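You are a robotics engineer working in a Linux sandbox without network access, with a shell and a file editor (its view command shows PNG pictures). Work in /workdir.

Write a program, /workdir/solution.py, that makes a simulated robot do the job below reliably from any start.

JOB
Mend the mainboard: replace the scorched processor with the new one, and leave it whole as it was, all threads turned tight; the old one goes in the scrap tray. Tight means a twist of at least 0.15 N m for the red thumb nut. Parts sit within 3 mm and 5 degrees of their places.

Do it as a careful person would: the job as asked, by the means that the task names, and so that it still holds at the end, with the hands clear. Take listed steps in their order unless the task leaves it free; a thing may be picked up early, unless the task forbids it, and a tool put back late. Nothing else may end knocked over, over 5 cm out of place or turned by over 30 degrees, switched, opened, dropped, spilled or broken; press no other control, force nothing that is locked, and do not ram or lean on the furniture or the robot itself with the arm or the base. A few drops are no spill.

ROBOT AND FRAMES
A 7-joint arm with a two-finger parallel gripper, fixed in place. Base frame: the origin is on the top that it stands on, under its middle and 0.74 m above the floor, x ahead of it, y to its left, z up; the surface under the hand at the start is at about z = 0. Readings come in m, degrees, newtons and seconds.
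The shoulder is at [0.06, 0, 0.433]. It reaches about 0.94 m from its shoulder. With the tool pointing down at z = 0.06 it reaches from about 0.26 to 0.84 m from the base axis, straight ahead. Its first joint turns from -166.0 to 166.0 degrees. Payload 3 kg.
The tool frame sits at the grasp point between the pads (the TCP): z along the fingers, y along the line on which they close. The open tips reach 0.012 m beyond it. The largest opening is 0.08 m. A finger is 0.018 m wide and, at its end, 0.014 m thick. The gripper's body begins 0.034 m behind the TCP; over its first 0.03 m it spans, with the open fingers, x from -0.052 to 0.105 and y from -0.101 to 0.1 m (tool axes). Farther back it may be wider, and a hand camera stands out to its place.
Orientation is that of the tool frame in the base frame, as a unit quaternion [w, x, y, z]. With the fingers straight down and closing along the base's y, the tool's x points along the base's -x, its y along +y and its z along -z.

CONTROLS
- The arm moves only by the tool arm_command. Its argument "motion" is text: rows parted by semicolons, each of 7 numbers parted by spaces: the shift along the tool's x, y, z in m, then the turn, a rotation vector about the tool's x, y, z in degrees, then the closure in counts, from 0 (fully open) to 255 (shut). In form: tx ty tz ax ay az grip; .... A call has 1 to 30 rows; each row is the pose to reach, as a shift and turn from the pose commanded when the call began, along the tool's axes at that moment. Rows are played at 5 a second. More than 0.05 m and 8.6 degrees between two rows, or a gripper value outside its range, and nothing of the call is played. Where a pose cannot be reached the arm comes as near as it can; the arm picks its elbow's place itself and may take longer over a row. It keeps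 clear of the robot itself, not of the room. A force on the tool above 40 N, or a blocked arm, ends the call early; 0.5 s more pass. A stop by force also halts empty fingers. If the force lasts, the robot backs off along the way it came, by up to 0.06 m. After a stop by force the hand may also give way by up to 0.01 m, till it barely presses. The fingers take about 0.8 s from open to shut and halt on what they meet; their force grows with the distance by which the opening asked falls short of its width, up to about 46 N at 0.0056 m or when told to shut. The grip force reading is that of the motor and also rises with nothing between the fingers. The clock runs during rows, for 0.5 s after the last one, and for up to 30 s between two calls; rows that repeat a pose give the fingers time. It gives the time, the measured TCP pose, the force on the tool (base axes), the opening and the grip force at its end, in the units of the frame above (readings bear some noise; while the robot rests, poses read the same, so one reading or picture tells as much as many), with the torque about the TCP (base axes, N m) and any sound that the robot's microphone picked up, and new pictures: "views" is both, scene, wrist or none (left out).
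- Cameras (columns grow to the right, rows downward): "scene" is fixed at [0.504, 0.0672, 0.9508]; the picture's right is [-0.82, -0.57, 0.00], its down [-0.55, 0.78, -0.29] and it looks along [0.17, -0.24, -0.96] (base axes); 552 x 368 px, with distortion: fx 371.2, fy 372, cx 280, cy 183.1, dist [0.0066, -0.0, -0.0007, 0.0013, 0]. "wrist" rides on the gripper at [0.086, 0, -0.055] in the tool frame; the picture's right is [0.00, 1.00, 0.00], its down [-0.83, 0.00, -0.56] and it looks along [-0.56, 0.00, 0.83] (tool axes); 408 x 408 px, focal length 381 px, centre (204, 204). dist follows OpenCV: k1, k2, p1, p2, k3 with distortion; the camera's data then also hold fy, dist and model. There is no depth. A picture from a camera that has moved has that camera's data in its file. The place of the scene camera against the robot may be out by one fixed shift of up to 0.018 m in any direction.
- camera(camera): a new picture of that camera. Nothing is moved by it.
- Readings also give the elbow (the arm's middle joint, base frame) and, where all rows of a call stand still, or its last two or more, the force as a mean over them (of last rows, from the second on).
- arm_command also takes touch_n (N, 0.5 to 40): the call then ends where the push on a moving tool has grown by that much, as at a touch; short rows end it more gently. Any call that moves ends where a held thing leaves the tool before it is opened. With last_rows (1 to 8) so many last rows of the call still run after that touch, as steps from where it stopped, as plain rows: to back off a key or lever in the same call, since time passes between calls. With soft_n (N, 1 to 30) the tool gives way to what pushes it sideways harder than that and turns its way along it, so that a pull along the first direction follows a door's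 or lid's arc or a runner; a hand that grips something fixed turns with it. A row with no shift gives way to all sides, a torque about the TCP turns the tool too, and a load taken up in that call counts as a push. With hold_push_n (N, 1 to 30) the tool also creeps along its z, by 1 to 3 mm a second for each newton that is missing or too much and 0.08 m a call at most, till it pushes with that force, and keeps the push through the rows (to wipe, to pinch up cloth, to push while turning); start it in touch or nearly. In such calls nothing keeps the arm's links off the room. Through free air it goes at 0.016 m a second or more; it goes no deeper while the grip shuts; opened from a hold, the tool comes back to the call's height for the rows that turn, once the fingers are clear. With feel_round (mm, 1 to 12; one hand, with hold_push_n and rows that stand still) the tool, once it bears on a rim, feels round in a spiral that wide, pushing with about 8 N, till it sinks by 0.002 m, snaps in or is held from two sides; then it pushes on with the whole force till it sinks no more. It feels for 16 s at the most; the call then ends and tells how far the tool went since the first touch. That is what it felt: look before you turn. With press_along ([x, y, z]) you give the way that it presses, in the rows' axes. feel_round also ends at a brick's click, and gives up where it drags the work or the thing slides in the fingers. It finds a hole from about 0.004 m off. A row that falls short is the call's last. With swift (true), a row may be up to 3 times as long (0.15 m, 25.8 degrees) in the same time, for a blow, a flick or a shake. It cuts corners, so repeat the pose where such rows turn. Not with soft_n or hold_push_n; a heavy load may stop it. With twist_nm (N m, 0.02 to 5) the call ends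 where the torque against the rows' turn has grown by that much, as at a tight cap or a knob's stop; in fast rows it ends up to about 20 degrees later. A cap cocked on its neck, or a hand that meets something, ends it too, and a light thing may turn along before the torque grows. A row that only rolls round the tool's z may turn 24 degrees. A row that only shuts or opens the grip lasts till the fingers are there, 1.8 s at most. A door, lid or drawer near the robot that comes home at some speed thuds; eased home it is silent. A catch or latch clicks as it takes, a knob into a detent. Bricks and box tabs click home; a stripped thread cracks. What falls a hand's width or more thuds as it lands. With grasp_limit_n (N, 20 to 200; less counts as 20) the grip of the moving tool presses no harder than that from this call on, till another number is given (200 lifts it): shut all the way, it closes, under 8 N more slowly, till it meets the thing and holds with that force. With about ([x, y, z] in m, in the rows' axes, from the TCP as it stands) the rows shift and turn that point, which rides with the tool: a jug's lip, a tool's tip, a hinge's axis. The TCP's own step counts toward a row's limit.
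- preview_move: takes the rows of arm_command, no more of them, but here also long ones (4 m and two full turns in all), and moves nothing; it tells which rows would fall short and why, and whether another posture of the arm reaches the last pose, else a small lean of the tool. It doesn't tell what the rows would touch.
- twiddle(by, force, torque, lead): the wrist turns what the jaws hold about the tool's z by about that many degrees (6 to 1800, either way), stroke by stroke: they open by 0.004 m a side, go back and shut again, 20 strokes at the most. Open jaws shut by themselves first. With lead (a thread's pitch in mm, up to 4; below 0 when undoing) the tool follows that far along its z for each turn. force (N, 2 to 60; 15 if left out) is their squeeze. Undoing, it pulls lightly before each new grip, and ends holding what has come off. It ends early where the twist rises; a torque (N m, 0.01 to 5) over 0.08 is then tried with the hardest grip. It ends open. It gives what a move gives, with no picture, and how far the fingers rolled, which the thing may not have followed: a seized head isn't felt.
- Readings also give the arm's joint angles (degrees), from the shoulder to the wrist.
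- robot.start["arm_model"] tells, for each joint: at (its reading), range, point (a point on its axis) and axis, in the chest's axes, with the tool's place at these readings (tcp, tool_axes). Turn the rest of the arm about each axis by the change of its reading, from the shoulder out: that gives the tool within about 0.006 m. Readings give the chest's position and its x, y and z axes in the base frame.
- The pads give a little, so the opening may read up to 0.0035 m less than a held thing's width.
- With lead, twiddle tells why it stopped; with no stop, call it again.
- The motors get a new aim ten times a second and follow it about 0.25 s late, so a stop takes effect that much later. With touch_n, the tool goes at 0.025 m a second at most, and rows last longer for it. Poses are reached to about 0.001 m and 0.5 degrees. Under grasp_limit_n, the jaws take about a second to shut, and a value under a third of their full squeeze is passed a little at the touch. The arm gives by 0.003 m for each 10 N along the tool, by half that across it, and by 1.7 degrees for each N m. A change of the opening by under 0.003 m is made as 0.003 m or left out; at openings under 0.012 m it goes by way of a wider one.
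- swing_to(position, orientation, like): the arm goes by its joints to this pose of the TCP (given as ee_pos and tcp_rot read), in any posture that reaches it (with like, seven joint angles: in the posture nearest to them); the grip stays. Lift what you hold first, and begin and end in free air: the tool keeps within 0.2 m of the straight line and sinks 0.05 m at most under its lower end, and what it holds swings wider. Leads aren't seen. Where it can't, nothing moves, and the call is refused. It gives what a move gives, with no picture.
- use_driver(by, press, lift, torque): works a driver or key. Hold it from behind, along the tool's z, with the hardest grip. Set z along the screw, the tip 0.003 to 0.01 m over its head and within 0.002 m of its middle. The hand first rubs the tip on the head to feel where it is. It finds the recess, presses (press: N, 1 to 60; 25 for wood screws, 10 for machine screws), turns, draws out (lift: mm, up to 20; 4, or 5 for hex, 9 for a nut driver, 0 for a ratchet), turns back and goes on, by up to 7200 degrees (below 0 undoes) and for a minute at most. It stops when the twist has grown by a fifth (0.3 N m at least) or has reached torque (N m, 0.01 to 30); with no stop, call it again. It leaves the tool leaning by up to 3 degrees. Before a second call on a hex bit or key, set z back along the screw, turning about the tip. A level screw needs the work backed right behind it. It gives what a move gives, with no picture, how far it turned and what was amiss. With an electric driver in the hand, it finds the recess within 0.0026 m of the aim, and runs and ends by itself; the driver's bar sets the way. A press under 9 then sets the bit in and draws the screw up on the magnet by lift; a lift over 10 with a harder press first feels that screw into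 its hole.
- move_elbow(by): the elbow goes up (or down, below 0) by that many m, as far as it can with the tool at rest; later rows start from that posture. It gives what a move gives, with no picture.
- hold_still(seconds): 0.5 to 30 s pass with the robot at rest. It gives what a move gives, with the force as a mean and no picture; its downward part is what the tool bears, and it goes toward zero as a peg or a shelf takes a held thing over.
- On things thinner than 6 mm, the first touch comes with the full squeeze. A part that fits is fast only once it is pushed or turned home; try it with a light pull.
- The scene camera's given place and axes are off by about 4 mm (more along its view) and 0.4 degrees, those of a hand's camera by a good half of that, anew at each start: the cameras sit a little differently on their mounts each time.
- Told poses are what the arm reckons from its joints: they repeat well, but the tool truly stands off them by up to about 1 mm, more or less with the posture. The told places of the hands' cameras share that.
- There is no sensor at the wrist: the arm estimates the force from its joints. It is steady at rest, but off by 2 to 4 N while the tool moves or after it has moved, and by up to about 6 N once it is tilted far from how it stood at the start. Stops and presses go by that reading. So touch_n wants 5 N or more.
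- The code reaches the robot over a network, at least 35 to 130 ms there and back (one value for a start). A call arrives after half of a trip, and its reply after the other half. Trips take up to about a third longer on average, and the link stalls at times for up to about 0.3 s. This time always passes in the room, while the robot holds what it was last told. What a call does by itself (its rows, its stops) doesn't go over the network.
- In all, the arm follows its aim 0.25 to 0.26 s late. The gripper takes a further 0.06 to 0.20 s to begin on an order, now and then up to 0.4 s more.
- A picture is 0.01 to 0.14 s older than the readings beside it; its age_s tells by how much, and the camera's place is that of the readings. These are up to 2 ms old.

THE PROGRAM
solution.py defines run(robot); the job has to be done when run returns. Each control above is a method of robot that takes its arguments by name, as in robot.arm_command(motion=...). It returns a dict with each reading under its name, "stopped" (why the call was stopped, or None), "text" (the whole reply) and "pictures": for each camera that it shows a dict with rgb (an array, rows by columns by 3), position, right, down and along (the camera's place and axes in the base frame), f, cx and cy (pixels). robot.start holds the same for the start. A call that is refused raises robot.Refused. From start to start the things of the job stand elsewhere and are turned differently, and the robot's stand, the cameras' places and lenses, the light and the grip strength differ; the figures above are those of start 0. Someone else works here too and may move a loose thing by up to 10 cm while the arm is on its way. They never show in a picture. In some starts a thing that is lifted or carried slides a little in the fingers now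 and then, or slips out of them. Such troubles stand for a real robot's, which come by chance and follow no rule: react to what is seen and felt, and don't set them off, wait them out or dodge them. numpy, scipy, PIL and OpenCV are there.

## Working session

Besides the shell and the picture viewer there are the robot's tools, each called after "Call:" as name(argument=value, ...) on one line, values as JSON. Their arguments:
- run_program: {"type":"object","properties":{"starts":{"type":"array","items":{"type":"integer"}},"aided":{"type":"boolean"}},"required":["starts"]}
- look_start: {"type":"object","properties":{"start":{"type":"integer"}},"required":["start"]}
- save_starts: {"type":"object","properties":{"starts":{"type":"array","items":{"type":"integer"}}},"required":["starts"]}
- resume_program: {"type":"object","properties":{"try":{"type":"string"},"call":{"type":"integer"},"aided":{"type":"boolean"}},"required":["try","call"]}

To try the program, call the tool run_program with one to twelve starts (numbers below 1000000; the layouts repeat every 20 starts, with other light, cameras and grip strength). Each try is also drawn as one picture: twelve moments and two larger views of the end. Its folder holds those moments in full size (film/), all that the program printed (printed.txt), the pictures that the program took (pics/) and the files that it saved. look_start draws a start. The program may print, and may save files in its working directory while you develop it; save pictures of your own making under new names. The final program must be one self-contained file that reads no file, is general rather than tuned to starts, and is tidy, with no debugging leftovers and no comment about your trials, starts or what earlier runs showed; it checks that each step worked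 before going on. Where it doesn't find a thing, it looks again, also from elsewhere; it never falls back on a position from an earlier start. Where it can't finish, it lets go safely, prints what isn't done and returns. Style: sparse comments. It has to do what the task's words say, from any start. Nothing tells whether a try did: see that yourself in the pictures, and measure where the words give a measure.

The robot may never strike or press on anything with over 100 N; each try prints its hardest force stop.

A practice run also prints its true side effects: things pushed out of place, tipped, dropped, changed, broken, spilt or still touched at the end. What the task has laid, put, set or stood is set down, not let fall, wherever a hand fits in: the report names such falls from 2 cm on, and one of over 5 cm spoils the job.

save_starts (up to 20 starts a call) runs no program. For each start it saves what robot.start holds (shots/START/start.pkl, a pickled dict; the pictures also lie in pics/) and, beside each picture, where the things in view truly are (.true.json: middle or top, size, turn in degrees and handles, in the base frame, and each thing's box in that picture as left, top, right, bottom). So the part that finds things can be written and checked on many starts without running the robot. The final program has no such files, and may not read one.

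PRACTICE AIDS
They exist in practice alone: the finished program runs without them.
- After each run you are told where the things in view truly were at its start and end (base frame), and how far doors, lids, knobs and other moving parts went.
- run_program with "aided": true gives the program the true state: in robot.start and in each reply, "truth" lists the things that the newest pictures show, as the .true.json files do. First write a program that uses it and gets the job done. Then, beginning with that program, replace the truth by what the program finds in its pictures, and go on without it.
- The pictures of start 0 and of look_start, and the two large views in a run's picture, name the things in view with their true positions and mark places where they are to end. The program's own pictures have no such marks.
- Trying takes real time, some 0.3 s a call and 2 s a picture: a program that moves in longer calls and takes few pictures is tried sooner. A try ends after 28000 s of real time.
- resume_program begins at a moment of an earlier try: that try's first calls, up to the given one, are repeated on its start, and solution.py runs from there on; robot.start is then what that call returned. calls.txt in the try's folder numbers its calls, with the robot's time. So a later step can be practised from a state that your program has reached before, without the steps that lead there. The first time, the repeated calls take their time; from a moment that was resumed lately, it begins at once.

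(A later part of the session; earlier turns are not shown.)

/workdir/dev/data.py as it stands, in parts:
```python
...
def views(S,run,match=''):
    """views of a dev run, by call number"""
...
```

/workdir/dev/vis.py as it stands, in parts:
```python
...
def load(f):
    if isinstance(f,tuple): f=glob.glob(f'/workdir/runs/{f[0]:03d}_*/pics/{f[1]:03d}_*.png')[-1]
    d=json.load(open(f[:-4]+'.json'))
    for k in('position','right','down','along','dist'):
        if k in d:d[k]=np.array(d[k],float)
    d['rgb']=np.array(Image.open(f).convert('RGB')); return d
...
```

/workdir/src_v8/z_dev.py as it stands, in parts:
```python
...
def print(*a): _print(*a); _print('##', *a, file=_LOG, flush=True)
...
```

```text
truly, parts that move: blue mailer right inner wall turns from 90 (shut) to 0 (open) degrees: 0 at the start, 0 to 0 on the way, 0 at the end; blue mailer right wall top turns from 90 (shut) to 0 (open) degrees: 0 at the start, 0 to 0 on the way, 0 at the end; blue mailer right back ear turns from 90 (shut) to 0 (open) degrees: 0 at the start, 0 to 0 on the way, 0 at the end; blue mailer right outer wall turns from 90 (shut) to 0 (open) degrees: -0 at the start, -0 to -0 on the way, -0 at the end; blue mailer right lid wing turns from 90 (shut) to 0 (open) degrees: 0 at the start, 0 to 0 on the way, 0 at the end; blue mailer right front ear turns from 90 (shut) to 0 (open) degrees: -0 at the start, -0 to -0 on the way, -0 at the end
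Done: find the mainboard
Done: take off the first nut
Done: take off the second nut
Done: lift off the cooler
Done: put the scorched processor in the scrap tray
Done: seat the new processor
Done: put the cooler back
Done: screw on the first nut
Done: screw on the second nut
Done: tighten both nuts
Done: look the work over

start 319: the program ran to its end; ended at 1347 s after 372 calls; force stops 0; side effects: none; picture: runs/032_start319/film.png
truly, at the start (base frame, m): processor middle [0.775, -0.185, 0.018], turned 180.0 degrees; finned cooler middle [0.68, -0.353, 0.04], turned -180.0 degrees; red thumb nut middle [0.73, -0.353, 0.051], turned -180.0 degrees; red thumb nut middle [0.63, -0.353, 0.051], turned -180.0 degrees; scrap tray top [0.599, -0.201, 0.004], turned 176.0 degrees; cartridge fuse middle [0.42, -0.219, 0.011], turned -180.0 degrees; cartridge fuse middle [0.42, -0.263, 0.011], turned -180.0 degrees; fuse rest middle [0.42, -0.24, 0.005], turned 180.0 degrees; triac module middle [0.285, -0.275, 0.017], turned 180.0 degrees; dimmer cover middle [0.347, -0.445, 0.041], turned 180.0 degrees; scrap tray middle [0.599, -0.201, 0.011], turned 176.0 degrees; mainboard middle [0.68, -0.345, 0.02], turned -180.0 degrees; dimmer chassis middle [0.115, -0.306, 0.029], turned 180.0 degrees
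truly, at the end (base frame, m): finned cooler middle [0.677, -0.352, 0.04], turned 178.0 degrees; red thumb nut middle [0.728, -0.354, 0.051], turned 127.0 degrees; red thumb nut middle [0.628, -0.351, 0.05], turned 93.0 degrees; scorched processor middle [0.599, -0.2, 0.007], turned -4.0 degrees; scrap tray top [0.601, -0.201, 0.004], turned 176.0 degrees; mainboard middle [0.678, -0.345, 0.02], turned 178.0 degrees; scrap tray middle [0.601, -0.201, 0.011], turned 176.0 degrees; chip stand middle [0.775, -0.185, 0.008], turned 180.0 degrees; orange fuse carton middle [0.885, -0.35, 0.009], turned -90.0 degrees; leaflet middle [0.71, -0.639, 0.133], turned 180.0 degrees; white triac carton middle [0.885, -0.22, 0.009], turned -90.0 degrees; fuse rest middle [0.42, -0.24, 0.005], turned 180.0 degrees; cartridge fuse middle [0.42, -0.219, 0.011], turned -180.0 degrees; dimmer cover middle [0.347, -0.445, 0.041], turned 180.0 degrees; blue mailer right inner wall middle [0.979, -0.259, 0.002], turned to 0.0 degrees (shut 90.0, open 0.0); blue mailer right wall top middle [1.012, -0.259, 0.002], turned to 0.0 degrees (shut 90.0, open 0.0)
truly, parts that move: blue mailer right inner wall turns from 90 (shut) to 0 (open) degrees: 0 at the start, 0 to 0 on the way, 0 at the end; blue mailer right wall top turns from 90 (shut) to 0 (open) degrees: 0 at the start, 0 to 0 on the way, 0 at the end; blue mailer right back ear turns from 90 (shut) to 0 (open) degrees: 0 at the start, 0 to 0 on the way, 0 at the end; blue mailer right outer wall turns from 90 (shut) to 0 (open) degrees: -0 at the start, -0 to -0 on the way, -0 at the end; blue mailer right front ear turns from 90 (shut) to 0 (open) degrees: -0 at the start, -0 to -0 on the way, -0 at the end
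Done: find the mainboard
Done: take off the first nut
Done: take off the second nut
Done: lift off the cooler
Done: put the scorched processor in the scrap tray
Mishap: the hand met something beside the new processor
Mishap: the new processor needs a new grip
Done: seat the new processor
Done: put the cooler back
Done: screw on the first nut
Done: screw on the second nut
Done: tighten both nuts
Done: look the work over

start 320: the program ran to its end; ended at 1296 s after 378 calls; force stops 0; side effects: none; picture: runs/032_start320/film.png
truly, at the start (base frame, m): processor middle [0.725, -0.085, 0.018], turned 180.0 degrees; finned cooler middle [0.63, -0.253, 0.04], turned -180.0 degrees; red thumb nut middle [0.68, -0.253, 0.051], turned -180.0 degrees; red thumb nut middle [0.58, -0.253, 0.051], turned -180.0 degrees; scrap tray top [0.527, -0.094, 0.004], turned -158.0 degrees; scrap tray middle [0.527, -0.094, 0.011], turned -158.0 degrees; chip stand middle [0.725, -0.085, 0.008], turned 180.0 degrees; mainboard middle [0.63, -0.245, 0.02], turned -180.0 degrees; dimmer cover middle [0.297, -0.345, 0.041], turned 180.0 degrees
truly, at the end (base frame, m): finned cooler middle [0.629, -0.251, 0.04], turned 178.0 degrees; red thumb nut middle [0.679, -0.253, 0.051], turned -20.0 degrees; red thumb nut middle [0.579, -0.25, 0.05], turned -53.0 degrees; scorched processor middle [0.528, -0.094, 0.007], turned -158.0 degrees; scrap tray top [0.526, -0.094, 0.004], turned -158.0 degrees; mainboard middle [0.629, -0.243, 0.02], turned 178.0 degrees; scrap tray middle [0.526, -0.094, 0.011], turned -158.0 degrees; chip stand middle [0.725, -0.085, 0.008], turned -180.0 degrees; orange fuse carton middle [0.835, -0.25, 0.009], turned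 -90.0 degrees; leaflet middle [0.66, -0.539, 0.133], turned 180.0 degrees; white triac carton middle [0.835, -0.12, 0.009], turned -90.0 degrees; cartridge fuse middle [0.37, -0.163, 0.011], turned -180.0 degrees; fuse rest middle [0.37, -0.14, 0.005], turned 180.0 degrees; cartridge fuse middle [0.37, -0.119, 0.011], turned -180.0 degrees; blue mailer right inner wall middle [0.929, -0.159, 0.002], turned to 0.0 degrees (shut 90.0, open 0.0); dimmer cover middle [0.297, -0.345, 0.041], turned 180.0 degrees
truly, parts that move: blue mailer right inner wall turns from 90 (shut) to 0 (open) degrees: 0 at the start, 0 to 0 on the way, 0 at the end; blue mailer right wall top turns from 90 (shut) to 0 (open) degrees: 0 at the start, 0 to 0 on the way, 0 at the end; blue mailer right back ear turns from 90 (shut) to 0 (open) degrees: 0 at the start, 0 to 0 on the way, 0 at the end; blue mailer right outer wall turns from 90 (shut) to 0 (open) degrees: -0 at the start, -0 to -0 on the way, -0 at the end; blue mailer right lid wing turns from 90 (shut) to 0 (open) degrees: 0 at the start, 0 to 0 on the way, 0 at the end; blue mailer right front ear turns from 90 (shut) to 0 (open) degrees: -0 at the start, -0 to -0 on the way, -0 at the end; blue mailer front wall turns from 90 (shut) to 0 (open) degrees: 0 at the start, 0 to 0 on the way, 0 at the end
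Done: find the mainboard
Done: take off the first nut
Done: take off the second nut
Done: lift off the cooler
Done: put the scorched processor in the scrap tray
Done: seat the new processor
Done: put the cooler back
Done: screw on the first nut
Done: screw on the second nut
Done: tighten both nuts
Done: look the work over

start 321: the program ran to its end; ended at 1163 s after 311 calls; force stops 0; side effects: none; picture: runs/032_start321/film.png
truly, at the start (base frame, m): processor middle [0.675, -0.085, 0.018], turned 180.0 degrees; finned cooler middle [0.58, -0.253, 0.04], turned -180.0 degrees; red thumb nut middle [0.63, -0.253, 0.051], turned -180.0 degrees; red thumb nut middle [0.53, -0.253, 0.051], turned -180.0 degrees; scrap tray top [0.496, -0.099, 0.004], turned -93.0 degrees; scrap tray middle [0.496, -0.099, 0.011], turned -93.0 degrees; chip stand middle [0.675, -0.085, 0.008], turned 180.0 degrees; fuse rest middle [0.32, -0.14, 0.005], turned 180.0 degrees; cartridge fuse middle [0.32, -0.163, 0.011], turned -180.0 degrees; ring choke middle [0.25, -0.115, 0.007], turned -180.0 degrees
truly, at the end (base frame, m): finned cooler middle [0.578, -0.254, 0.04], turned 177.0 degrees; red thumb nut middle [0.628, -0.256, 0.051], turned -168.0 degrees; red thumb nut middle [0.528, -0.251, 0.05], turned -42.0 degrees; scorched processor middle [0.497, -0.099, 0.007], turned -93.0 degrees; scrap tray top [0.496, -0.099, 0.004], turned -93.0 degrees; mainboard middle [0.579, -0.246, 0.02], turned 178.0 degrees; scrap tray middle [0.496, -0.099, 0.011], turned -93.0 degrees; chip stand middle [0.675, -0.085, 0.008], turned -180.0 degrees; orange fuse carton middle [0.785, -0.25, 0.009], turned -90.0 degrees; leaflet middle [0.61,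 -0.539, 0.133], turned 180.0 degrees; white triac carton middle [0.785, -0.12, 0.009], turned -90.0 degrees; cartridge fuse middle [0.32, -0.163, 0.011], turned -180.0 degrees; fuse rest middle [0.32, -0.14, 0.005], turned 180.0 degrees; cartridge fuse middle [0.32, -0.119, 0.011], turned -180.0 degrees; dimmer cover middle [0.247, -0.345, 0.041], turned 180.0 degrees; blue mailer right inner wall middle [0.879, -0.159, 0.002], turned to 0.0 degrees (shut 90.0, open 0.0)
truly, parts that move: blue mailer right inner wall turns from 90 (shut) to 0 (open) degrees: 0 at the start, 0 to 0 on the way, 0 at the end; blue mailer right wall top turns from 90 (shut) to 0 (open) degrees: 0 at the start, 0 to 0 on the way, 0 at the end; blue mailer right outer wall turns from 90 (shut) to 0 (open) degrees: -0 at the start, -0 to -0 on the way, -0 at the end; blue mailer right back ear turns from 90 (shut) to 0 (open) degrees: 0 at the start, 0 to 0 on the way, 0 at the end; blue mailer right front ear turns from 90 (shut) to 0 (open) degrees: -0 at the start, -0 to -0 on the way, -0 at the end; blue mailer right lid wing turns from 90 (shut) to 0 (open) degrees: 0 at the start, 0 to 0 on the way, 0 at the end
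Done: find the mainboard
Done: take off the first nut
Done: take off the second nut
Done: lift off the cooler
Done: put the scorched processor in the scrap tray
Done: seat the new processor
Done: put the cooler back
Done: screw on the first nut
Done: screw on the second nut
Done: tighten both nuts
Done: look the work over

start 322: the program ran to its end; ended at 1295 s after 373 calls; force stops 0; side effects: none; picture: runs/032_start322/film.png
truly, at the start (base frame, m): processor middle [0.725, -0.085, 0.018], turned 180.0 degrees; finned cooler middle [0.63, -0.253, 0.04], turned -180.0 degrees; red thumb nut middle [0.68, -0.253, 0.051], turned -180.0 degrees; red thumb nut middle [0.58, -0.253, 0.051], turned -180.0 degrees; scrap tray top [0.545, -0.093, 0.004], turned 95.0 degrees; dimmer cover middle [0.297, -0.345, 0.041], turned 180.0 degrees; cartridge fuse middle [0.37, -0.163, 0.011], turned -180.0 degrees; fuse rest middle [0.37, -0.14, 0.005], turned 180.0 degrees; cartridge fuse middle [0.37, -0.119, 0.011], turned -180.0 degrees; ring choke middle [0.3, -0.175, 0.007], turned -180.0 degrees; orange relay middle [0.235, -0.227, 0.014], turned 180.0 degrees; triac module middle [0.235, -0.175, 0.017], turned 180.0 degrees; ring choke middle [0.3, -0.115, 0.007], turned -180.0 degrees; mainboard middle [0.63, -0.245, 0.02], turned -180.0 degrees; scrap tray middle [0.545, -0.093, 0.011], turned 95.0 degrees; triac module middle [0.235, -0.115, 0.017], turned 180.0 degrees
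truly, at the end (base frame, m): finned cooler middle [0.63, -0.256, 0.04], turned 178.0 degrees; red thumb nut middle [0.679, -0.258, 0.051], turned 14.0 degrees; red thumb nut middle [0.579, -0.254, 0.05], turned -55.0 degrees; scorched processor middle [0.545, -0.092, 0.007], turned -85.0 degrees; scrap tray top [0.545, -0.092, 0.004], turned 95.0 degrees; mainboard middle [0.629, -0.248, 0.02], turned 178.0 degrees; scrap tray middle [0.545, -0.092, 0.011], turned 95.0 degrees; chip stand middle [0.725, -0.085, 0.008], turned 180.0 degrees; orange fuse carton middle [0.835, -0.25, 0.009], turned -90.0 degrees; leaflet middle [0.661, -0.543, 0.133], turned -179.0 degrees; white triac carton middle [0.835, -0.12, 0.009], turned -90.0 degrees; cartridge fuse middle [0.37, -0.163, 0.011], turned -180.0 degrees; fuse rest middle [0.37, -0.14, 0.005], turned 180.0 degrees; cartridge fuse middle [0.37, -0.119, 0.011], turned -180.0 degrees; blue mailer right inner wall middle [0.929, -0.159, 0.002], turned to 0.0 degrees (shut 90.0, open 0.0); dimmer cover middle [0.297, -0.345, 0.041], turned 180.0 degrees
truly, parts that move: blue mailer right inner wall turns from 90 (shut) to 0 (open) degrees: 0 at the start, 0 to 0 on the way, 0 at the end; blue mailer right lid wing turns from 90 (shut) to 0 (open) degrees: 0 at the start, 0 to 0 on the way, 0 at the end; blue mailer right wall top turns from 90 (shut) to 0 (open) degrees: 0 at the start, 0 to 0 on the way, 0 at the end; blue mailer right back ear turns from 90 (shut) to 0 (open) degrees: 0 at the start, 0 to 0 on the way, 0 at the end; blue mailer right outer wall turns from 90 (shut) to 0 (open) degrees: -0 at the start, -0 to -0 on the way, -0 at the end; blue mailer right front ear turns from 90 (shut) to 0 (open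) degrees: -0 at the start, -0 to -0 on the way, -0 at the end
Done: find the mainboard
Done: take off the first nut
Done: take off the second nut
Done: lift off the cooler
Done: put the scorched processor in the scrap tray
Mishap: the part slipped out of the fingers
Mishap: the new processor needs a new grip
Done: seat the new processor
Done: put the cooler back
Done: screw on the first nut
Done: screw on the second nut
Done: tighten both nuts
Done: look the work over

start 323: the program ran to its end; ended at 1289 s after 354 calls; force stops 0; side effects: none; picture: runs/032_start323/film.png
truly, at the start (base frame, m): processor middle [0.625, -0.135, 0.018], turned 180.0 degrees; finned cooler middle [0.53, -0.303, 0.04], turned -180.0 degrees; red thumb nut middle [0.58, -0.303, 0.051], turned -180.0 degrees; red thumb nut middle [0.48, -0.303, 0.051], turned -180.0 degrees; scrap tray top [0.503, -0.105, 0.004], turned -178.0 degrees; mainboard middle [0.53, -0.295, 0.02], turned 180.0 degrees; scrap tray middle [0.503, -0.105, 0.011], turned -178.0 degrees; chip stand middle [0.625, -0.135, 0.008], turned 180.0 degrees; cartridge fuse middle [0.27, -0.213, 0.011], turned -180.0 degrees; cartridge fuse middle [0.27, -0.169, 0.011], turned -180.0 degrees; fuse rest middle [0.27, -0.19, 0.005], turned 180.0 degrees; white triac carton middle [0.735, -0.17, 0.009], turned -90.0 degrees; orange fuse carton middle [0.735, -0.3, 0.009], turned -90.0 degrees; leaflet middle [0.56, -0.589, 0.133], turned 180.0 degrees; blue mailer right inner wall middle [0.829, -0.209, 0.002], turned to 0.0 degrees (shut 90.0, open 0.0)
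truly, at the end (base frame, m): finned cooler middle [0.528, -0.302, 0.04], turned 179.0 degrees; red thumb nut middle [0.578, -0.302, 0.051], turned -47.0 degrees; red thumb nut middle [0.478, -0.3, 0.05], turned -74.0 degrees; scorched processor middle [0.503, -0.106, 0.007], turned -178.0 degrees; scrap tray top [0.502, -0.105, 0.004], turned -178.0 degrees; mainboard middle [0.529, -0.293, 0.02], turned 179.0 degrees; chip stand middle [0.625, -0.135, 0.008], turned 180.0 degrees; scrap tray middle [0.502, -0.105, 0.011], turned -178.0 degrees; orange fuse carton middle [0.735, -0.3, 0.009], turned -90.0 degrees; leaflet middle [0.561, -0.591, 0.133], turned -180.0 degrees; white triac carton middle [0.735, -0.17, 0.009], turned -90.0 degrees; cartridge fuse middle [0.27, -0.213, 0.011], turned -180.0 degrees; fuse rest middle [0.27, -0.19, 0.005], turned 180.0 degrees; cartridge fuse middle [0.27, -0.169, 0.011], turned -180.0 degrees; blue mailer right inner wall middle [0.829, -0.209, 0.002], turned to 0.0 degrees (shut 90.0, open 0.0); dimmer cover middle [0.197, -0.395, 0.041], turned 180.0 degrees
truly, parts that move: blue mailer right inner wall turns from 90 (shut) to 0 (open) degrees: 0 at the start, 0 to 0 on the way, 0 at the end; blue mailer right wall top turns from 90 (shut) to 0 (open) degrees: 0 at the start, 0 to 0 on the way, 0 at the end; blue mailer right lid wing turns from 90 (shut) to 0 (open) degrees: 0 at the start, 0 to 0 on the way, 0 at the end; blue mailer right back ear turns from 90 (shut) to 0 (open) degrees: 0 at the start, 0 to 0 on the way, 0 at the end; blue mailer right outer wall turns from 90 (shut) to 0 (open) degrees: -0 at the start, -0 to -0 on the way, -0 at the end; blue mailer right front ear turns from 90 (shut) to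 0 (open) degrees: -0 at the start, -0 to -0 on the way, -0 at the end
Done: find the mainboard
Done: take off the first nut
Done: take off the second nut
Done: lift off the cooler
Done: put the scorched processor in the scrap tray
Mishap: the part slipped out of the fingers
Mishap: the new processor needs a new grip
Done: seat the new processor
Done: put the cooler back
Done: screw on the first nut
Done: screw on the second nut
Done: tighten both nuts
Done: look the work over
```

```bash
cd /workdir && for d in runs/032_*; do echo "$d: $(grep -c Done: $d/printed.txt) done; $(grep -v Done: $d/printed.txt | tr '\n' ';' | cut -c1-300)"; done
```

```text
runs/032_start312: 11 done; 
runs/032_start313: 11 done; 
runs/032_start314: 11 done; 
runs/032_start315: 11 done; Mishap: the part slipped out of the fingers;
runs/032_start316: 11 done; Mishap: the part slipped out of the fingers;Mishap: the part slipped out of the fingers;
runs/032_start317: 11 done; 
runs/032_start318: 11 done; 
runs/032_start319: 11 done; Mishap: the hand met something beside the new processor;Mishap: the new processor needs a new grip;
runs/032_start320: 11 done; 
runs/032_start321: 11 done; 
runs/032_start322: 11 done; Mishap: the part slipped out of the fingers;Mishap: the new processor needs a new grip;
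runs/032_start323: 11 done; Mishap: the part slipped out of the fingers;Mishap: the new processor needs a new grip;
```

```bash
cd /workdir && head -12 runs/032_start322/calls.txt | cut -c1-260; ls runs/032_start322/pics | head; ls runs/032_start322; cat runs/032_start322/pics/*wrist.json | head -40; head -22 runs/031_start248/log.txt | cut -c1-200; cat dev/mont.py
```

```text
1 1.0 s arm_command
2 1.0 s camera
3 5.4 s arm_command
4 5.5 s camera
5 11.8 s arm_command
6 13.1 s arm_command
7 13.2 s camera
8 17.0 s arm_command
9 17.1 s camera
10 20.8 s arm_command
11 20.8 s camera
12 24.5 s arm_command
000_scene.json
000_scene.png
000_wrist.json
000_wrist.png
002_scene.json
002_scene.png
004_wrist.json
004_wrist.png
008_wrist.json
008_wrist.png
calls.txt
film
film.png
pics
printed.txt
solution.py
{"position": [0.3345, -0.2719, 0.3574], "right": [0.0006, 1.0, -0.0009], "down": [0.826, -0.0, 0.5637], "along": [0.5637, -0.0011, -0.826], "f": 381.2, "cx": 204.0, "cy": 204.0, "age_s": 0.02}{"position": [0.357, -0.1447, 0.4245], "right": [0.3775, 0.926, -0.0027], "down": [0.7673, -0.3111, 0.5609], "along": [0.5185, -0.2138, -0.8279], "f": 381.2, "cx": 204.0, "cy": 204.0, "age_s": 0.029}{"position": [0.6948, -0.3092, 0.1722], "right": [-0.672, -0.7406, 0.0007], "down": [-0.6126, 0.5563, 0.5614], "along": [-0.4162, 0.3769, -0.8275], "f": 381.2, "cx": 204.0, "cy": 204.0, "age_s": 0.032}{"position": [0.5851, -0.324, 0.192], "right": [-0.8445, 0.5356, -0.0032], "down": [0.4405, 0.6982, 0.5644], "along": [0.3044, 0.4752, -0.8255], "f": 381.2, "cx": 204.0, "cy": 204.0, "age_s": 0.038}{"position": [0.5514, -0.2194, 0.162], "right": [0.3753, 0.9269, 0.002], "down": [0.7635, -0.3104, 0.5664], "along": [0.5256, -0.211, -0.8242], "f": 381.2, "cx": 204.0, "cy": 204.0, "age_s": 0.022}{"position":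 [0.6411, -0.1673, 0.1922], "right": [0.9921, -0.1259, 0.0062], "down": [-0.1075, -0.8196, 0.5628], "along": [-0.0658, -0.559, -0.8265], "f": 381.2, "cx": 204.0, "cy": 204.0, "age_s": 0.018}{"position": [0.3619, -0.1448, 0.4235], "right": [0.3794, 0.9253, 0.0006], "down": [0.7627, -0.3131, 0.5658], "along": [0.5237, -0.2141, -0.8246], "f": 381.2, "cx": 204.0, "cy": 204.0, "age_s": 0.023}{"position": [0.4935, -0.2632, 0.175], "right": [-0.1106, 0.9938, -0.0021], "down": [0.8196, 0.0924, 0.5653], "along": [0.562, 0.0608, -0.8249], "f": 381.2, "cx": 204.0, "cy": 204.0, "age_s": 0.044}{"position": [0.4941, -0.2641, 0.1759], "right": [-0.1151, 0.9934, -0.0016], "down": [0.8228, 0.0962, 0.56], "along": [0.5565, 0.0631, -0.8284], "f": 381.2, "cx": 204.0, "cy": 204.0, "age_s": 0.042}{"position": [0.4938, -0.2635, 0.1753], "right": [-0.1108, 0.9938, -0.0021], "down": [0.8197, 0.0926, 0.5652], "along": [0.5619, 0.0609, -0.8249], "f": 381.2, "cx": 204.0, "cy": 204.0, "age_s": 0.03}{"position": [0.6485, -0.2914, 0.1295], "right": [1.0, -0.0072, 0.0017], "down": [-0.0069, -0.8246, 0.5656], "along": [-0.0027, -0.5656, -0.8247], "f": 381.2, "cx": 204.0, "cy": 204.0, "age_s": 0.039}{"position": [0.3591, -0.1446, 0.4233], "right": [0.3717, 0.9284, -0.0022], "down": [0.7652, -0.3051, 0.5669], "along": [0.5255, -0.2124, -0.8239], "f": 381.2, "cx": 204.0, "cy": 204.0, "age_s": 0.018}{"position": [0.5932, -0.2676, 0.1754], "right": [-0.1653, 0.9862, -0.0037], "down": [0.8153, 0.1387, 0.5623], "along": [0.555, 0.09, -0.8269], "f": 381.2, "cx": 204.0, "cy": 204.0, "age_s": 0.023}{"position": [0.594, -0.2682, 0.1754], "right": [-0.1664, 0.9861, 0.0021], "down": [0.8142, 0.1362, 0.5645], "along": [0.5563, 0.0957, -0.8254], "f": 381.2, "cx": 204.0, "cy": 204.0, "age_s": 0.047}{"position": [0.5943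, -0.2687, 0.1757], "right": [-0.1693, 0.9856, 0.0009], "down": [0.816, 0.1396, 0.5609], "along": [0.5527, 0.0957, -0.8279], "f": 381.2, "cx": 204.0, "cy": 204.0, "age_s": 0.044}{"position": [0.7338, -0.1411, 0.1302], "right": [-0.2691, -0.9631, 0.0013], "down": [-0.8013, 0.2246, 0.5546], "along": [-0.5343, 0.1482, -0.8321], "f": 381.2, "cx": 204.0, "cy": 204.0, "age_s": 0.023}{"position": [0.3603, -0.1451, 0.4236], "right": [0.3737, 0.9276, 0.0015], "down": [0.764, -0.3087, 0.5665], "along": [0.5261, -0.2105, -0.8241], "f": 381.2, "cx": 204.0, "cy": 204.0, "age_s": 0.021}{"position": [0.5428, -0.2529, 0.1557], "right": [0.0091, 1.0, -0.0004], "down": [0.8266, -0.0073, 0.5627], "along": [0.5626, -0.0055, -0.8267], "f": 381.2, "cx": 204.0, "cy": 204.0, "age_s": 0.019}{"position": [0.7398, -0.2525, 0.1177], "right": [-0.9625, 0.2714, -0.0046], "down": [0.2224, 0.7985, 0.5593], "along": [0.1554, 0.5374, -0.829], "f": 381.2, "cx": 204.0, "cy": 204.0, "age_s": 0.04}{"position": [0.3615, -0.1432, 0.424], "right": [0.3764, 0.9264, -0.0018], "down": [0.7659, -0.3101, 0.5632], "along": [0.5212, -0.2133, -0.8263], "f": 381.2, "cx": 204.0, "cy": 204.0, "age_s": 0.044}{"position": [0.4597, -0.1006, 0.1639], "right": [-0.0864, 0.9962, 0.0007], "down": [0.8243, 0.071, 0.5618], "along": [0.5597, 0.0492, -0.8273], "f": 381.2, "cx": 204.0, "cy": 204.0, "age_s": 0.037}{"position": [0.6296, -0.1677, 0.1406], "right": [0.9999, -0.0117, -0.001], "down": [-0.0091, -0.8262, 0.5633], "along": [-0.0075, -0.5634, -0.8262], "f": 381.2, "cx": 204.0, "cy": 204.0, "age_s": 0.033}{"position": [0.4586, -0.1003, 0.1129], "right": [-0.0857, 0.9963, -0.0035], "down": [0.8225, 0.0727, 0.5641], "along": [0.5623, 0.0455, -0.8257], "f": 381.2, "cx": 204.0, "cy": 204.0, "age_s": 0.02}{"position": [0.4588, -0.1003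, 0.1069], "right": [-0.0858, 0.9963, -0.0038], "down": [0.8224, 0.073, 0.5642], "along": [0.5624, 0.0453, -0.8256], "f": 381.2, "cx": 204.0, "cy": 204.0, "age_s": 0.032}{"position": [0.459, -0.1008, 0.163], "right": [-0.0856, 0.9963, -0.0009], "down": [0.8228, 0.0712, 0.564], "along": [0.562, 0.0476, -0.8258], "f": 381.2, "cx": 204.0, "cy": 204.0, "age_s": 0.02}{"position": [0.4591, -0.1013, 0.1222], "right": [-0.0933, 0.9956, -0.0008], "down": [0.8225, 0.0775, 0.5634], "along": [0.561, 0.0519, -0.8262], "f": 381.2, "cx": 204.0, "cy": 204.0, "age_s": 0.047}{"position": [0.3613, -0.145, 0.4243], "right": [0.3741, 0.9274, 0.0], "down": [0.7669, -0.3094, 0.5622], "along": [0.5214, -0.2104, -0.827], "f": 381.2, "cx": 204.0, "cy": 204.0, "age_s": 0.032}{"position": [0.6993, 0.0344, 0.2209], "right": [0.9897, 0.1428, 0.0018], "down": [0.1172, -0.8191, 0.5615], "along": [0.0817, -0.5556, -0.8274], "f": 381.2, "cx": 204.0, "cy": 204.0, "age_s": 0.035}{"position": [0.7242, -0.1711, 0.1322], "right": [-1.0, 0.0035, -0.0007], "down": [0.0025, 0.8266, 0.5628], "along": [0.0026, 0.5628, -0.8266], "f": 381.2, "cx": 204.0, "cy": 204.0, "age_s": 0.024}{"position": [0.4842, -0.0564, 0.3539], "right": [0.1178, 0.9931, -0.0005], "down": [0.8217, -0.0971, 0.5615], "along": [0.5576, -0.0665, -0.8275], "f": 381.2, "cx": 204.0, "cy": 204.0, "age_s": 0.042}{"position": [0.6198, 0.0435, 0.3711], "right": [0.9183, 0.396, -0.0003], "down": [0.3276, -0.7591, 0.5626], "along": [0.2226, -0.5167, -0.8267], "f": 381.2, "cx": 204.0, "cy": 204.0, "age_s": 0.015}{"position": [0.6391, -0.0859, 0.1314], "right": [0.0059, 1.0, 0.0005], "down": [0.8232, -0.0051, 0.5678], "along": [0.5677, -0.0029, -0.8232], "f": 381.2, "cx": 204.0, "cy": 204.0, "age_s": 0.029}{"position": [0.5191, -0.4619, 0.1066], "right":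 [-0.9999, 0.0156, -0.0089], "down": [0.008, 0.8271, 0.5622], "along": [0.0161, 0.562, -0.827], "f": 381.2, "cx": 204.0, "cy": 204.0, "age_s": 0.037}{"position": [0.4351, -0.376, 0.1188], "right": [0.0096, 0.9999, -0.0071], "down": [0.8259, -0.004, 0.5638], "along": [0.5637, -0.0113, -0.8259], "f": 381.2, "cx": 204.0, "cy": 204.0, "age_s": 0.015}{"position": [0.6306, -0.1687, 0.1175], "right": [0.9999, -0.0167, 0.0023], "down": [-0.0152, -0.8273, 0.5615], "along": [-0.0074, -0.5614, -0.8275], "f": 381.2, "cx": 204.0, "cy": 204.0, "age_s": 0.033}{"position": [0.6296, -0.1687, 0.1501], "right": [0.9999, -0.0163, 0.0019], "down": [-0.0145, -0.8273, 0.5615], "along": [-0.0076, -0.5615, -0.8274], "f": 381.2, "cx": 204.0, "cy": 204.0, "age_s": 0.017}{"position": [0.7399, -0.2525, 0.1286], "right": [-0.9615, 0.2746, -0.0015], "down": [0.2261, 0.7949, 0.5631], "along": [0.1558, 0.5411, -0.8264], "f": 381.2, "cx": 204.0, "cy": 204.0, "age_s": 0.036}{"position": [0.543, -0.2532, 0.1367], "right": [0.0097, 1.0, 0.0001], "down": [0.8267, -0.0081, 0.5626], "along": [0.5626, -0.0053, -0.8267], "f": 381.2, "cx": 204.0, "cy": 204.0, "age_s": 0.047}{"position": [0.6291, -0.1678, 0.1553], "right": [0.9999, -0.0135, 0.0081], "down": [-0.0156, -0.8258, 0.5639], "along": [-0.001, -0.5639, -0.8259], "f": 381.2, "cx": 204.0, "cy": 204.0, "age_s": 0.028}{"position": [0.6473, -0.2917, 0.1416], "right": [1.0, -0.0031, -0.0002], "down": [-0.0024, -0.8259, 0.5637], "along": [-0.0019, -0.5637, -0.8259], "f": 381.2, "cx": 204.0, "cy": 204.0, "age_s": 0.044}{"position": [0.4944, -0.2648, 0.1511], "right": [-0.1386, 0.9903, -0.0065], "down": [0.8177, 0.1181, 0.5635], "along": [0.5588, 0.0727, -0.8261], "f": 381.2, "cx": 204.0, "cy": 204.0, "age_s": 0.018}{"position": [0.4933, -0.2632, 0.1755], "right":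 [-0.1132, 0.9936, -0.0021], "down": [0.8208, 0.0947, 0.5633], "along": [0.5598, 0.0621, -0.8262], "f": 381.2, "cx": 204.0, "cy": 204.0, "age_s": 0.035}{"position": [0.4931, -0.2623, 0.1751], "right": [-0.1104, 0.9938, 0.0034], "down": [0.8209, 0.0893, 0.5641], "along": [0.5603, 0.0651, -0.8257], "f": 381.2, "cx": 204.0, "cy": 204.0, "age_s": 0.015}{"position": [0.4932, -0.2623, 0.1757], "right": [-0.1107, 0.9938, -0.0068], "down": [0.8233, 0.0956, 0.5596], "along": [0.5567, 0.0563, -0.8288], "f": 381.2, "cx": 204.0, "cy": 204.0, "age_s": 0.036}{"position": [0.4929, -0.2641, 0.1756], "right": [-0.1067, 0.9943, 0.0003], "down": [0.8208, 0.0879, 0.5643], "along": [0.5611, 0.0604, -0.8255], "f": 381.2, "cx": 204.0, "cy": 204.0, "age_s": 0.043}{"position": [0.7121, -0.1802, 0.1422], "right": [-0.7154, -0.6986, 0.0011], "down": [-0.5779, 0.5925, 0.5612], "along": [-0.3928, 0.4009, -0.8277], "f": 381.2, "cx": 204.0, "cy": 204.0, "age_s": 0.038}{"position": [0.5925, -0.2673, 0.1519], "right": [-0.1374, 0.9905, 0.0047], "down": [0.8193, 0.111, 0.5625], "along": [0.5566, 0.0811, -0.8268], "f": 381.2, "cx": 204.0, "cy": 204.0, "age_s": 0.027}{"position": [0.5921, -0.2685, 0.175], "right": [-0.1637, 0.9866, -0.0029], "down": [0.8123, 0.1365, 0.567], "along": [0.5598, 0.0905, -0.8237], "f": 381.2, "cx": 204.0, "cy": 204.0, "age_s": 0.025}{"position": [0.5924, -0.2688, 0.1746], "right": [-0.1616, 0.9869, -0.0017], "down": [0.8121, 0.134, 0.5679], "along": [0.5607, 0.0905, -0.8231], "f": 381.2, "cx": 204.0, "cy": 204.0, "age_s": 0.027}{"position": [0.5936, -0.2691, 0.1751], "right": [-0.1624, 0.9868, -0.0011], "down": [0.8162, 0.135, 0.5618], "along": [0.5545, 0.0904, -0.8272], "f": 381.2, "cx": 204.0, "cy": 204.0, "age_s": 0.026}{"position": [0.5928, -0.2691, 0.176], "right": [-0.1589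, 0.9873, 0.0019], "down": [0.8156, 0.1301, 0.5638], "along": [0.5564, 0.0911, -0.8259], "f": 381.2, "cx": 204.0, "cy": 204.0, "age_s": 0.031}{"position": [0.4919, -0.2631, 0.1749], "right": [-0.1058, 0.9944, -0.0021], "down": [0.8178, 0.0883, 0.5687], "along": [0.5658, 0.0585, -0.8225], "f": 381.2, "cx": 204.0, "cy": 204.0, "age_s": 0.019}{"position": [0.5929, -0.269, 0.175], "right": [-0.1552, 0.9879, 0.0008], "down": [0.8169, 0.1279, 0.5624], "along": [0.5555, 0.0879, -0.8269], "f": 381.2, "cx": 204.0, "cy": 204.0, "age_s": 0.03}{"position": [0.4913, -0.2639, 0.1751], "right": [-0.1057, 0.9944, -0.0026], "down": [0.8197, 0.0886, 0.566], "along": [0.5631, 0.0577, -0.8244], "f": 381.2, "cx": 204.0, "cy": 204.0, "age_s": 0.024}{"position": [0.5928, -0.2715, 0.1753], "right": [-0.159, 0.9873, -0.0007], "down": [0.8152, 0.1317, 0.5639], "along": [0.5569, 0.089, -0.8259], "f": 381.2, "cx": 204.0, "cy": 204.0, "age_s": 0.036}{"position": [0.4913, -0.2638, 0.1747], "right": [-0.1034, 0.9946, -0.0009], "down": [0.8206, 0.0858, 0.5651], "along": [0.5621, 0.0577, -0.8251], "f": 381.2, "cx": 204.0, "cy": 204.0, "age_s": 0.014}{"position": [0.5931, -0.2727, 0.1751], "right": [-0.1586, 0.9873, -0.0019], "down": [0.8152, 0.132, 0.564], "along": [0.5571, 0.0878, -0.8258], "f": 381.2, "cx": 204.0, "cy": 204.0, "age_s": 0.038}{"position": [0.4583, -0.1004, 0.1634], "right": [-0.087, 0.9962, -0.0006], "down": [0.8206, 0.072, 0.567], "along": [0.5649, 0.0488, -0.8237], "f": 381.2, "cx": 204.0, "cy": 204.0, "age_s": 0.033}{"position": [0.4587, -0.1002, 0.1223], "right": [-0.0871, 0.9962, -0.0008], "down": [0.8208, 0.0723, 0.5667], "along": [0.5645, 0.0488, -0.824], "f": 381.2, "cx": 204.0, "cy": 204.0, "age_s": 0.04}{"position": [0.6313, -0.1714, 0.1554], "right": [0.9994, -0.0345, 0.003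], "down": [-0.0303, -0.8258, 0.563], "along": [-0.017, -0.5628, -0.8264], "f": 381.2, "cx": 204.0, "cy": 204.0, "age_s": 0.03}==== STEP 0 at call 0
1 t1 survey>scout  [ 198.  -442.9  370.7] y0.2 tl0.1 F[0.5, 0.0, -0.3] Tz-0.02 w80.0/0.0 q3,7 -2,-72 
2 PIC scene survey>scout>view
      T processor [ 625. -135.   18.] 180.0 0 [0.015, 0.02]
      T finned cooler [ 530. -303.   40.] -180.0 0 [0.027, 0.054]
      T red thumb nut [ 580. -303.   51.] -180.0 0 [0.032, 0.07]
      T red thumb nut [ 480. -303.   51.] -180.0 0 [0.032, 0.07]
      fit search BOARD 0.90/387 [ 526.31 -299.26   -0.21] y-0.01 tl0.0 d [ 0.27  0.21 -0.21  0.   -0.   -0.01] *0/1 first 0.90
      fit search BOARD 0.48/202 [ 743.62 -749.08    0.03] y75.70 tl0.0 d [-3.09 -3.56  0.03 -0.    0.   -5.47] *0/1 first 0.48
3 t8 survey>wide_views>gaze>travel  [ 421.1 -239.4  369.9] y-29.7 tl9.9 F[-1.0, 0.0, -0.5] Tz0.03 w80.0/0.0 q3,7 24,-7 
4 PIC wrist survey>wide_views>gaze>view
      T scrap tray [ 440. -144.   11.] 2.0 0 [0.0, 0.022]
      T mainboard [ 530. -295.   20.] -180.0 0 [0.0, 0.041]
      T chip stand [ 625. -135.    8.] 180.0 0 [0.0, 0.015]
      fit search BOARD 0.93/383 [ 527.15 -299.18   -0.8 ] y0.22 tl0.0 d [ 1.4   1.05 -0.8   0.   -0.    0.22] *0/1 first 0.93
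5 t14 survey>travel  [ 517.3 -293.8  141.6] y115.9 tl1.0 F[1.6, -0.6, -0.1] Tz0.05 w80.0/0.0 q3,7 27,-124 
6 t16 survey>travel  [ 527.2 -298.8  119.4] y130.3 tl0.1 F[0.1, 0.6, 1.3] Tz0.18 w80.0/0.0 q3,7 28,-136 
7 PIC wrist survey>view
8 t20 survey>travel  [ 526.8 -299.9  139.3] y50.3 tl0.1 F[0.3, 0.0, 0.1] Tz0.02 w80.0/0.1 q3,7 16,-69 
9 PIC wrist survey>view
10 t23 survey>travel  [ 527.2 -299.1  109. ] y-29.5 tl0.3 F[-0.3, 1.1, -0.9] Tz-0.05 w80.0/0.0 q3,7 -0,-3 
11 PIC wrist survey>view
import sys,glob
from PIL import Image,ImageDraw
out,cols,scale=sys.argv[1],int(sys.argv[2]),float(sys.argv[3]); fs=sys.argv[4:]
ims=[Image.open(f).convert('RGB') for f in fs]
ims=[i.resize((int(i.width*scale),int(i.height*scale)),Image.BICUBIC) for i in ims]
w=max(i.width for i in ims);h=max(i.height for i in ims)
W=Image.new('RGB',(w*cols,h*((len(ims)+cols-1)//cols)))
for k,(i,f) in enumerate(zip(ims,fs)):
    ImageDraw.Draw(i).text((3,3),f.split('/')[-1][:-4],fill=(255,0,255)); W.paste(i,(w*(k%cols),h*(k//cols)))
W.save(out)
```

Call:
save_starts(starts=[248,322,323])

```text
shots/248: start.pkl, pics/000_scene.true.json, pics/000_wrist.true.json
shots/322: start.pkl, pics/000_scene.true.json, pics/000_wrist.true.json
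shots/323: start.pkl, pics/000_scene.true.json, pics/000_wrist.true.json
```

```bash
cd /workdir && python - <<'E'
import json,pickle,glob
for s in (248,322,323):
    d=pickle.load(open(f'shots/{s}/start.pkl','rb')); print(s,d['ee_pos'],d['joint angles'])
    for f in glob.glob(f'shots/{s}/pics/*.true.json'):
        j=json.load(open(f)); j=j if isinstance(j,list) else j.get('things',j)
        for t in j:
            if 'leaflet' in str(t.get('name')): print('  ',f[-20:],{k:t[k] for k in t if k not in('name',)})
# all aided runs: leaflet offset from nominal
import numpy as np
for d in sorted(glob.glob('runs/02[1-4]_*')+glob.glob('runs/031_*')):
    try: L=json.load(open(d+'/views.json'))
    except: continue
    c0=None;seq=[]
    for n,l in L.items():
        for t in l.get('truth') or []:
            if t['name']=='finned cooler' and c0 is None and 'centre' in t: c0=np.array(t['centre'][:2])
    for n,l in L.items():
        for t in l.get('truth') or []:
            if t['name']=='leaflet' and 'centre' in t and c0 is not None and abs(t['centre'][0]-c0[0]-0.03)<0.1:
                o=tuple(np.round((np.array(t['centre'][:2])-c0-[0.03,-0.286])*1e3).astype(int).tolist())
                if not seq or seq[-1][1]!=o: seq.append((n,o))
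    if any(max(map(abs,o))>1 for n,o in seq): print(d,seq)
E
python dev/mont.py /tmp/m.png 4 0.75 $(ls runs/032_start322/pics/*wrist.png | sed -n 28,39p); python dev/mont.py /tmp/m2.png 4 0.75 $(ls runs/032_start319/pics/*wrist.png | sed -n 27,38p)
```

```text
248 [0.1982, -0.4429, 0.2838] [-71.2, -0.4, -1.5, 143.7, 0.0, 36.6, -72.9]
   /000_wrist.true.json {'centre': [-0.035, -0.589, 0.133], 'size': [0.42, 0.193, 0.265], 'yaw': 180.0, 'tilt': 0, 'foot_top_z': [0.0, 0.265], 'box': [0, 0, 143, 73]}
   /000_scene.true.json {'centre': [-0.035, -0.589, 0.133], 'size': [0.42, 0.193, 0.265], 'yaw': 180.0, 'tilt': 0, 'foot_top_z': [0.0, 0.265], 'box': [430, -4, 564, 132]}
322 [0.4206, -0.2714, 0.3033] [-36.5, -4.8, -0.5, 145.4, -0.1, 39.4, -36.9]
323 [0.4818, -0.2292, 0.2703] [-28.4, 3.7, -0.1, 141.0, 0.0, 35.3, -28.5]
   /000_wrist.true.json {'centre': [0.56, -0.589, 0.133], 'size': [0.42, 0.193, 0.265], 'yaw': 180.0, 'tilt': 0, 'foot_top_z': [0.0, 0.265]}
   /000_scene.true.json {'centre': [0.56, -0.589, 0.133], 'size': [0.42, 0.193, 0.265], 'yaw': 180.0, 'tilt': 0, 'foot_top_z': [0.0, 0.265], 'box': [-2, -8, 235, 211]}
runs/021_start108 [('7', (-2, -2))]
runs/022_start123 [('7', (0, 0)), ('248', (0, -5))]
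runs/022_start127 [('7', (0, 0)), ('131', (-1, -10))]
runs/022_start128 [('7', (-2, -2)), ('478', (12, -15))]
runs/023_start208 [('8', (-2, -2))]
runs/031_start248 [('7', (-2, -2))]
```

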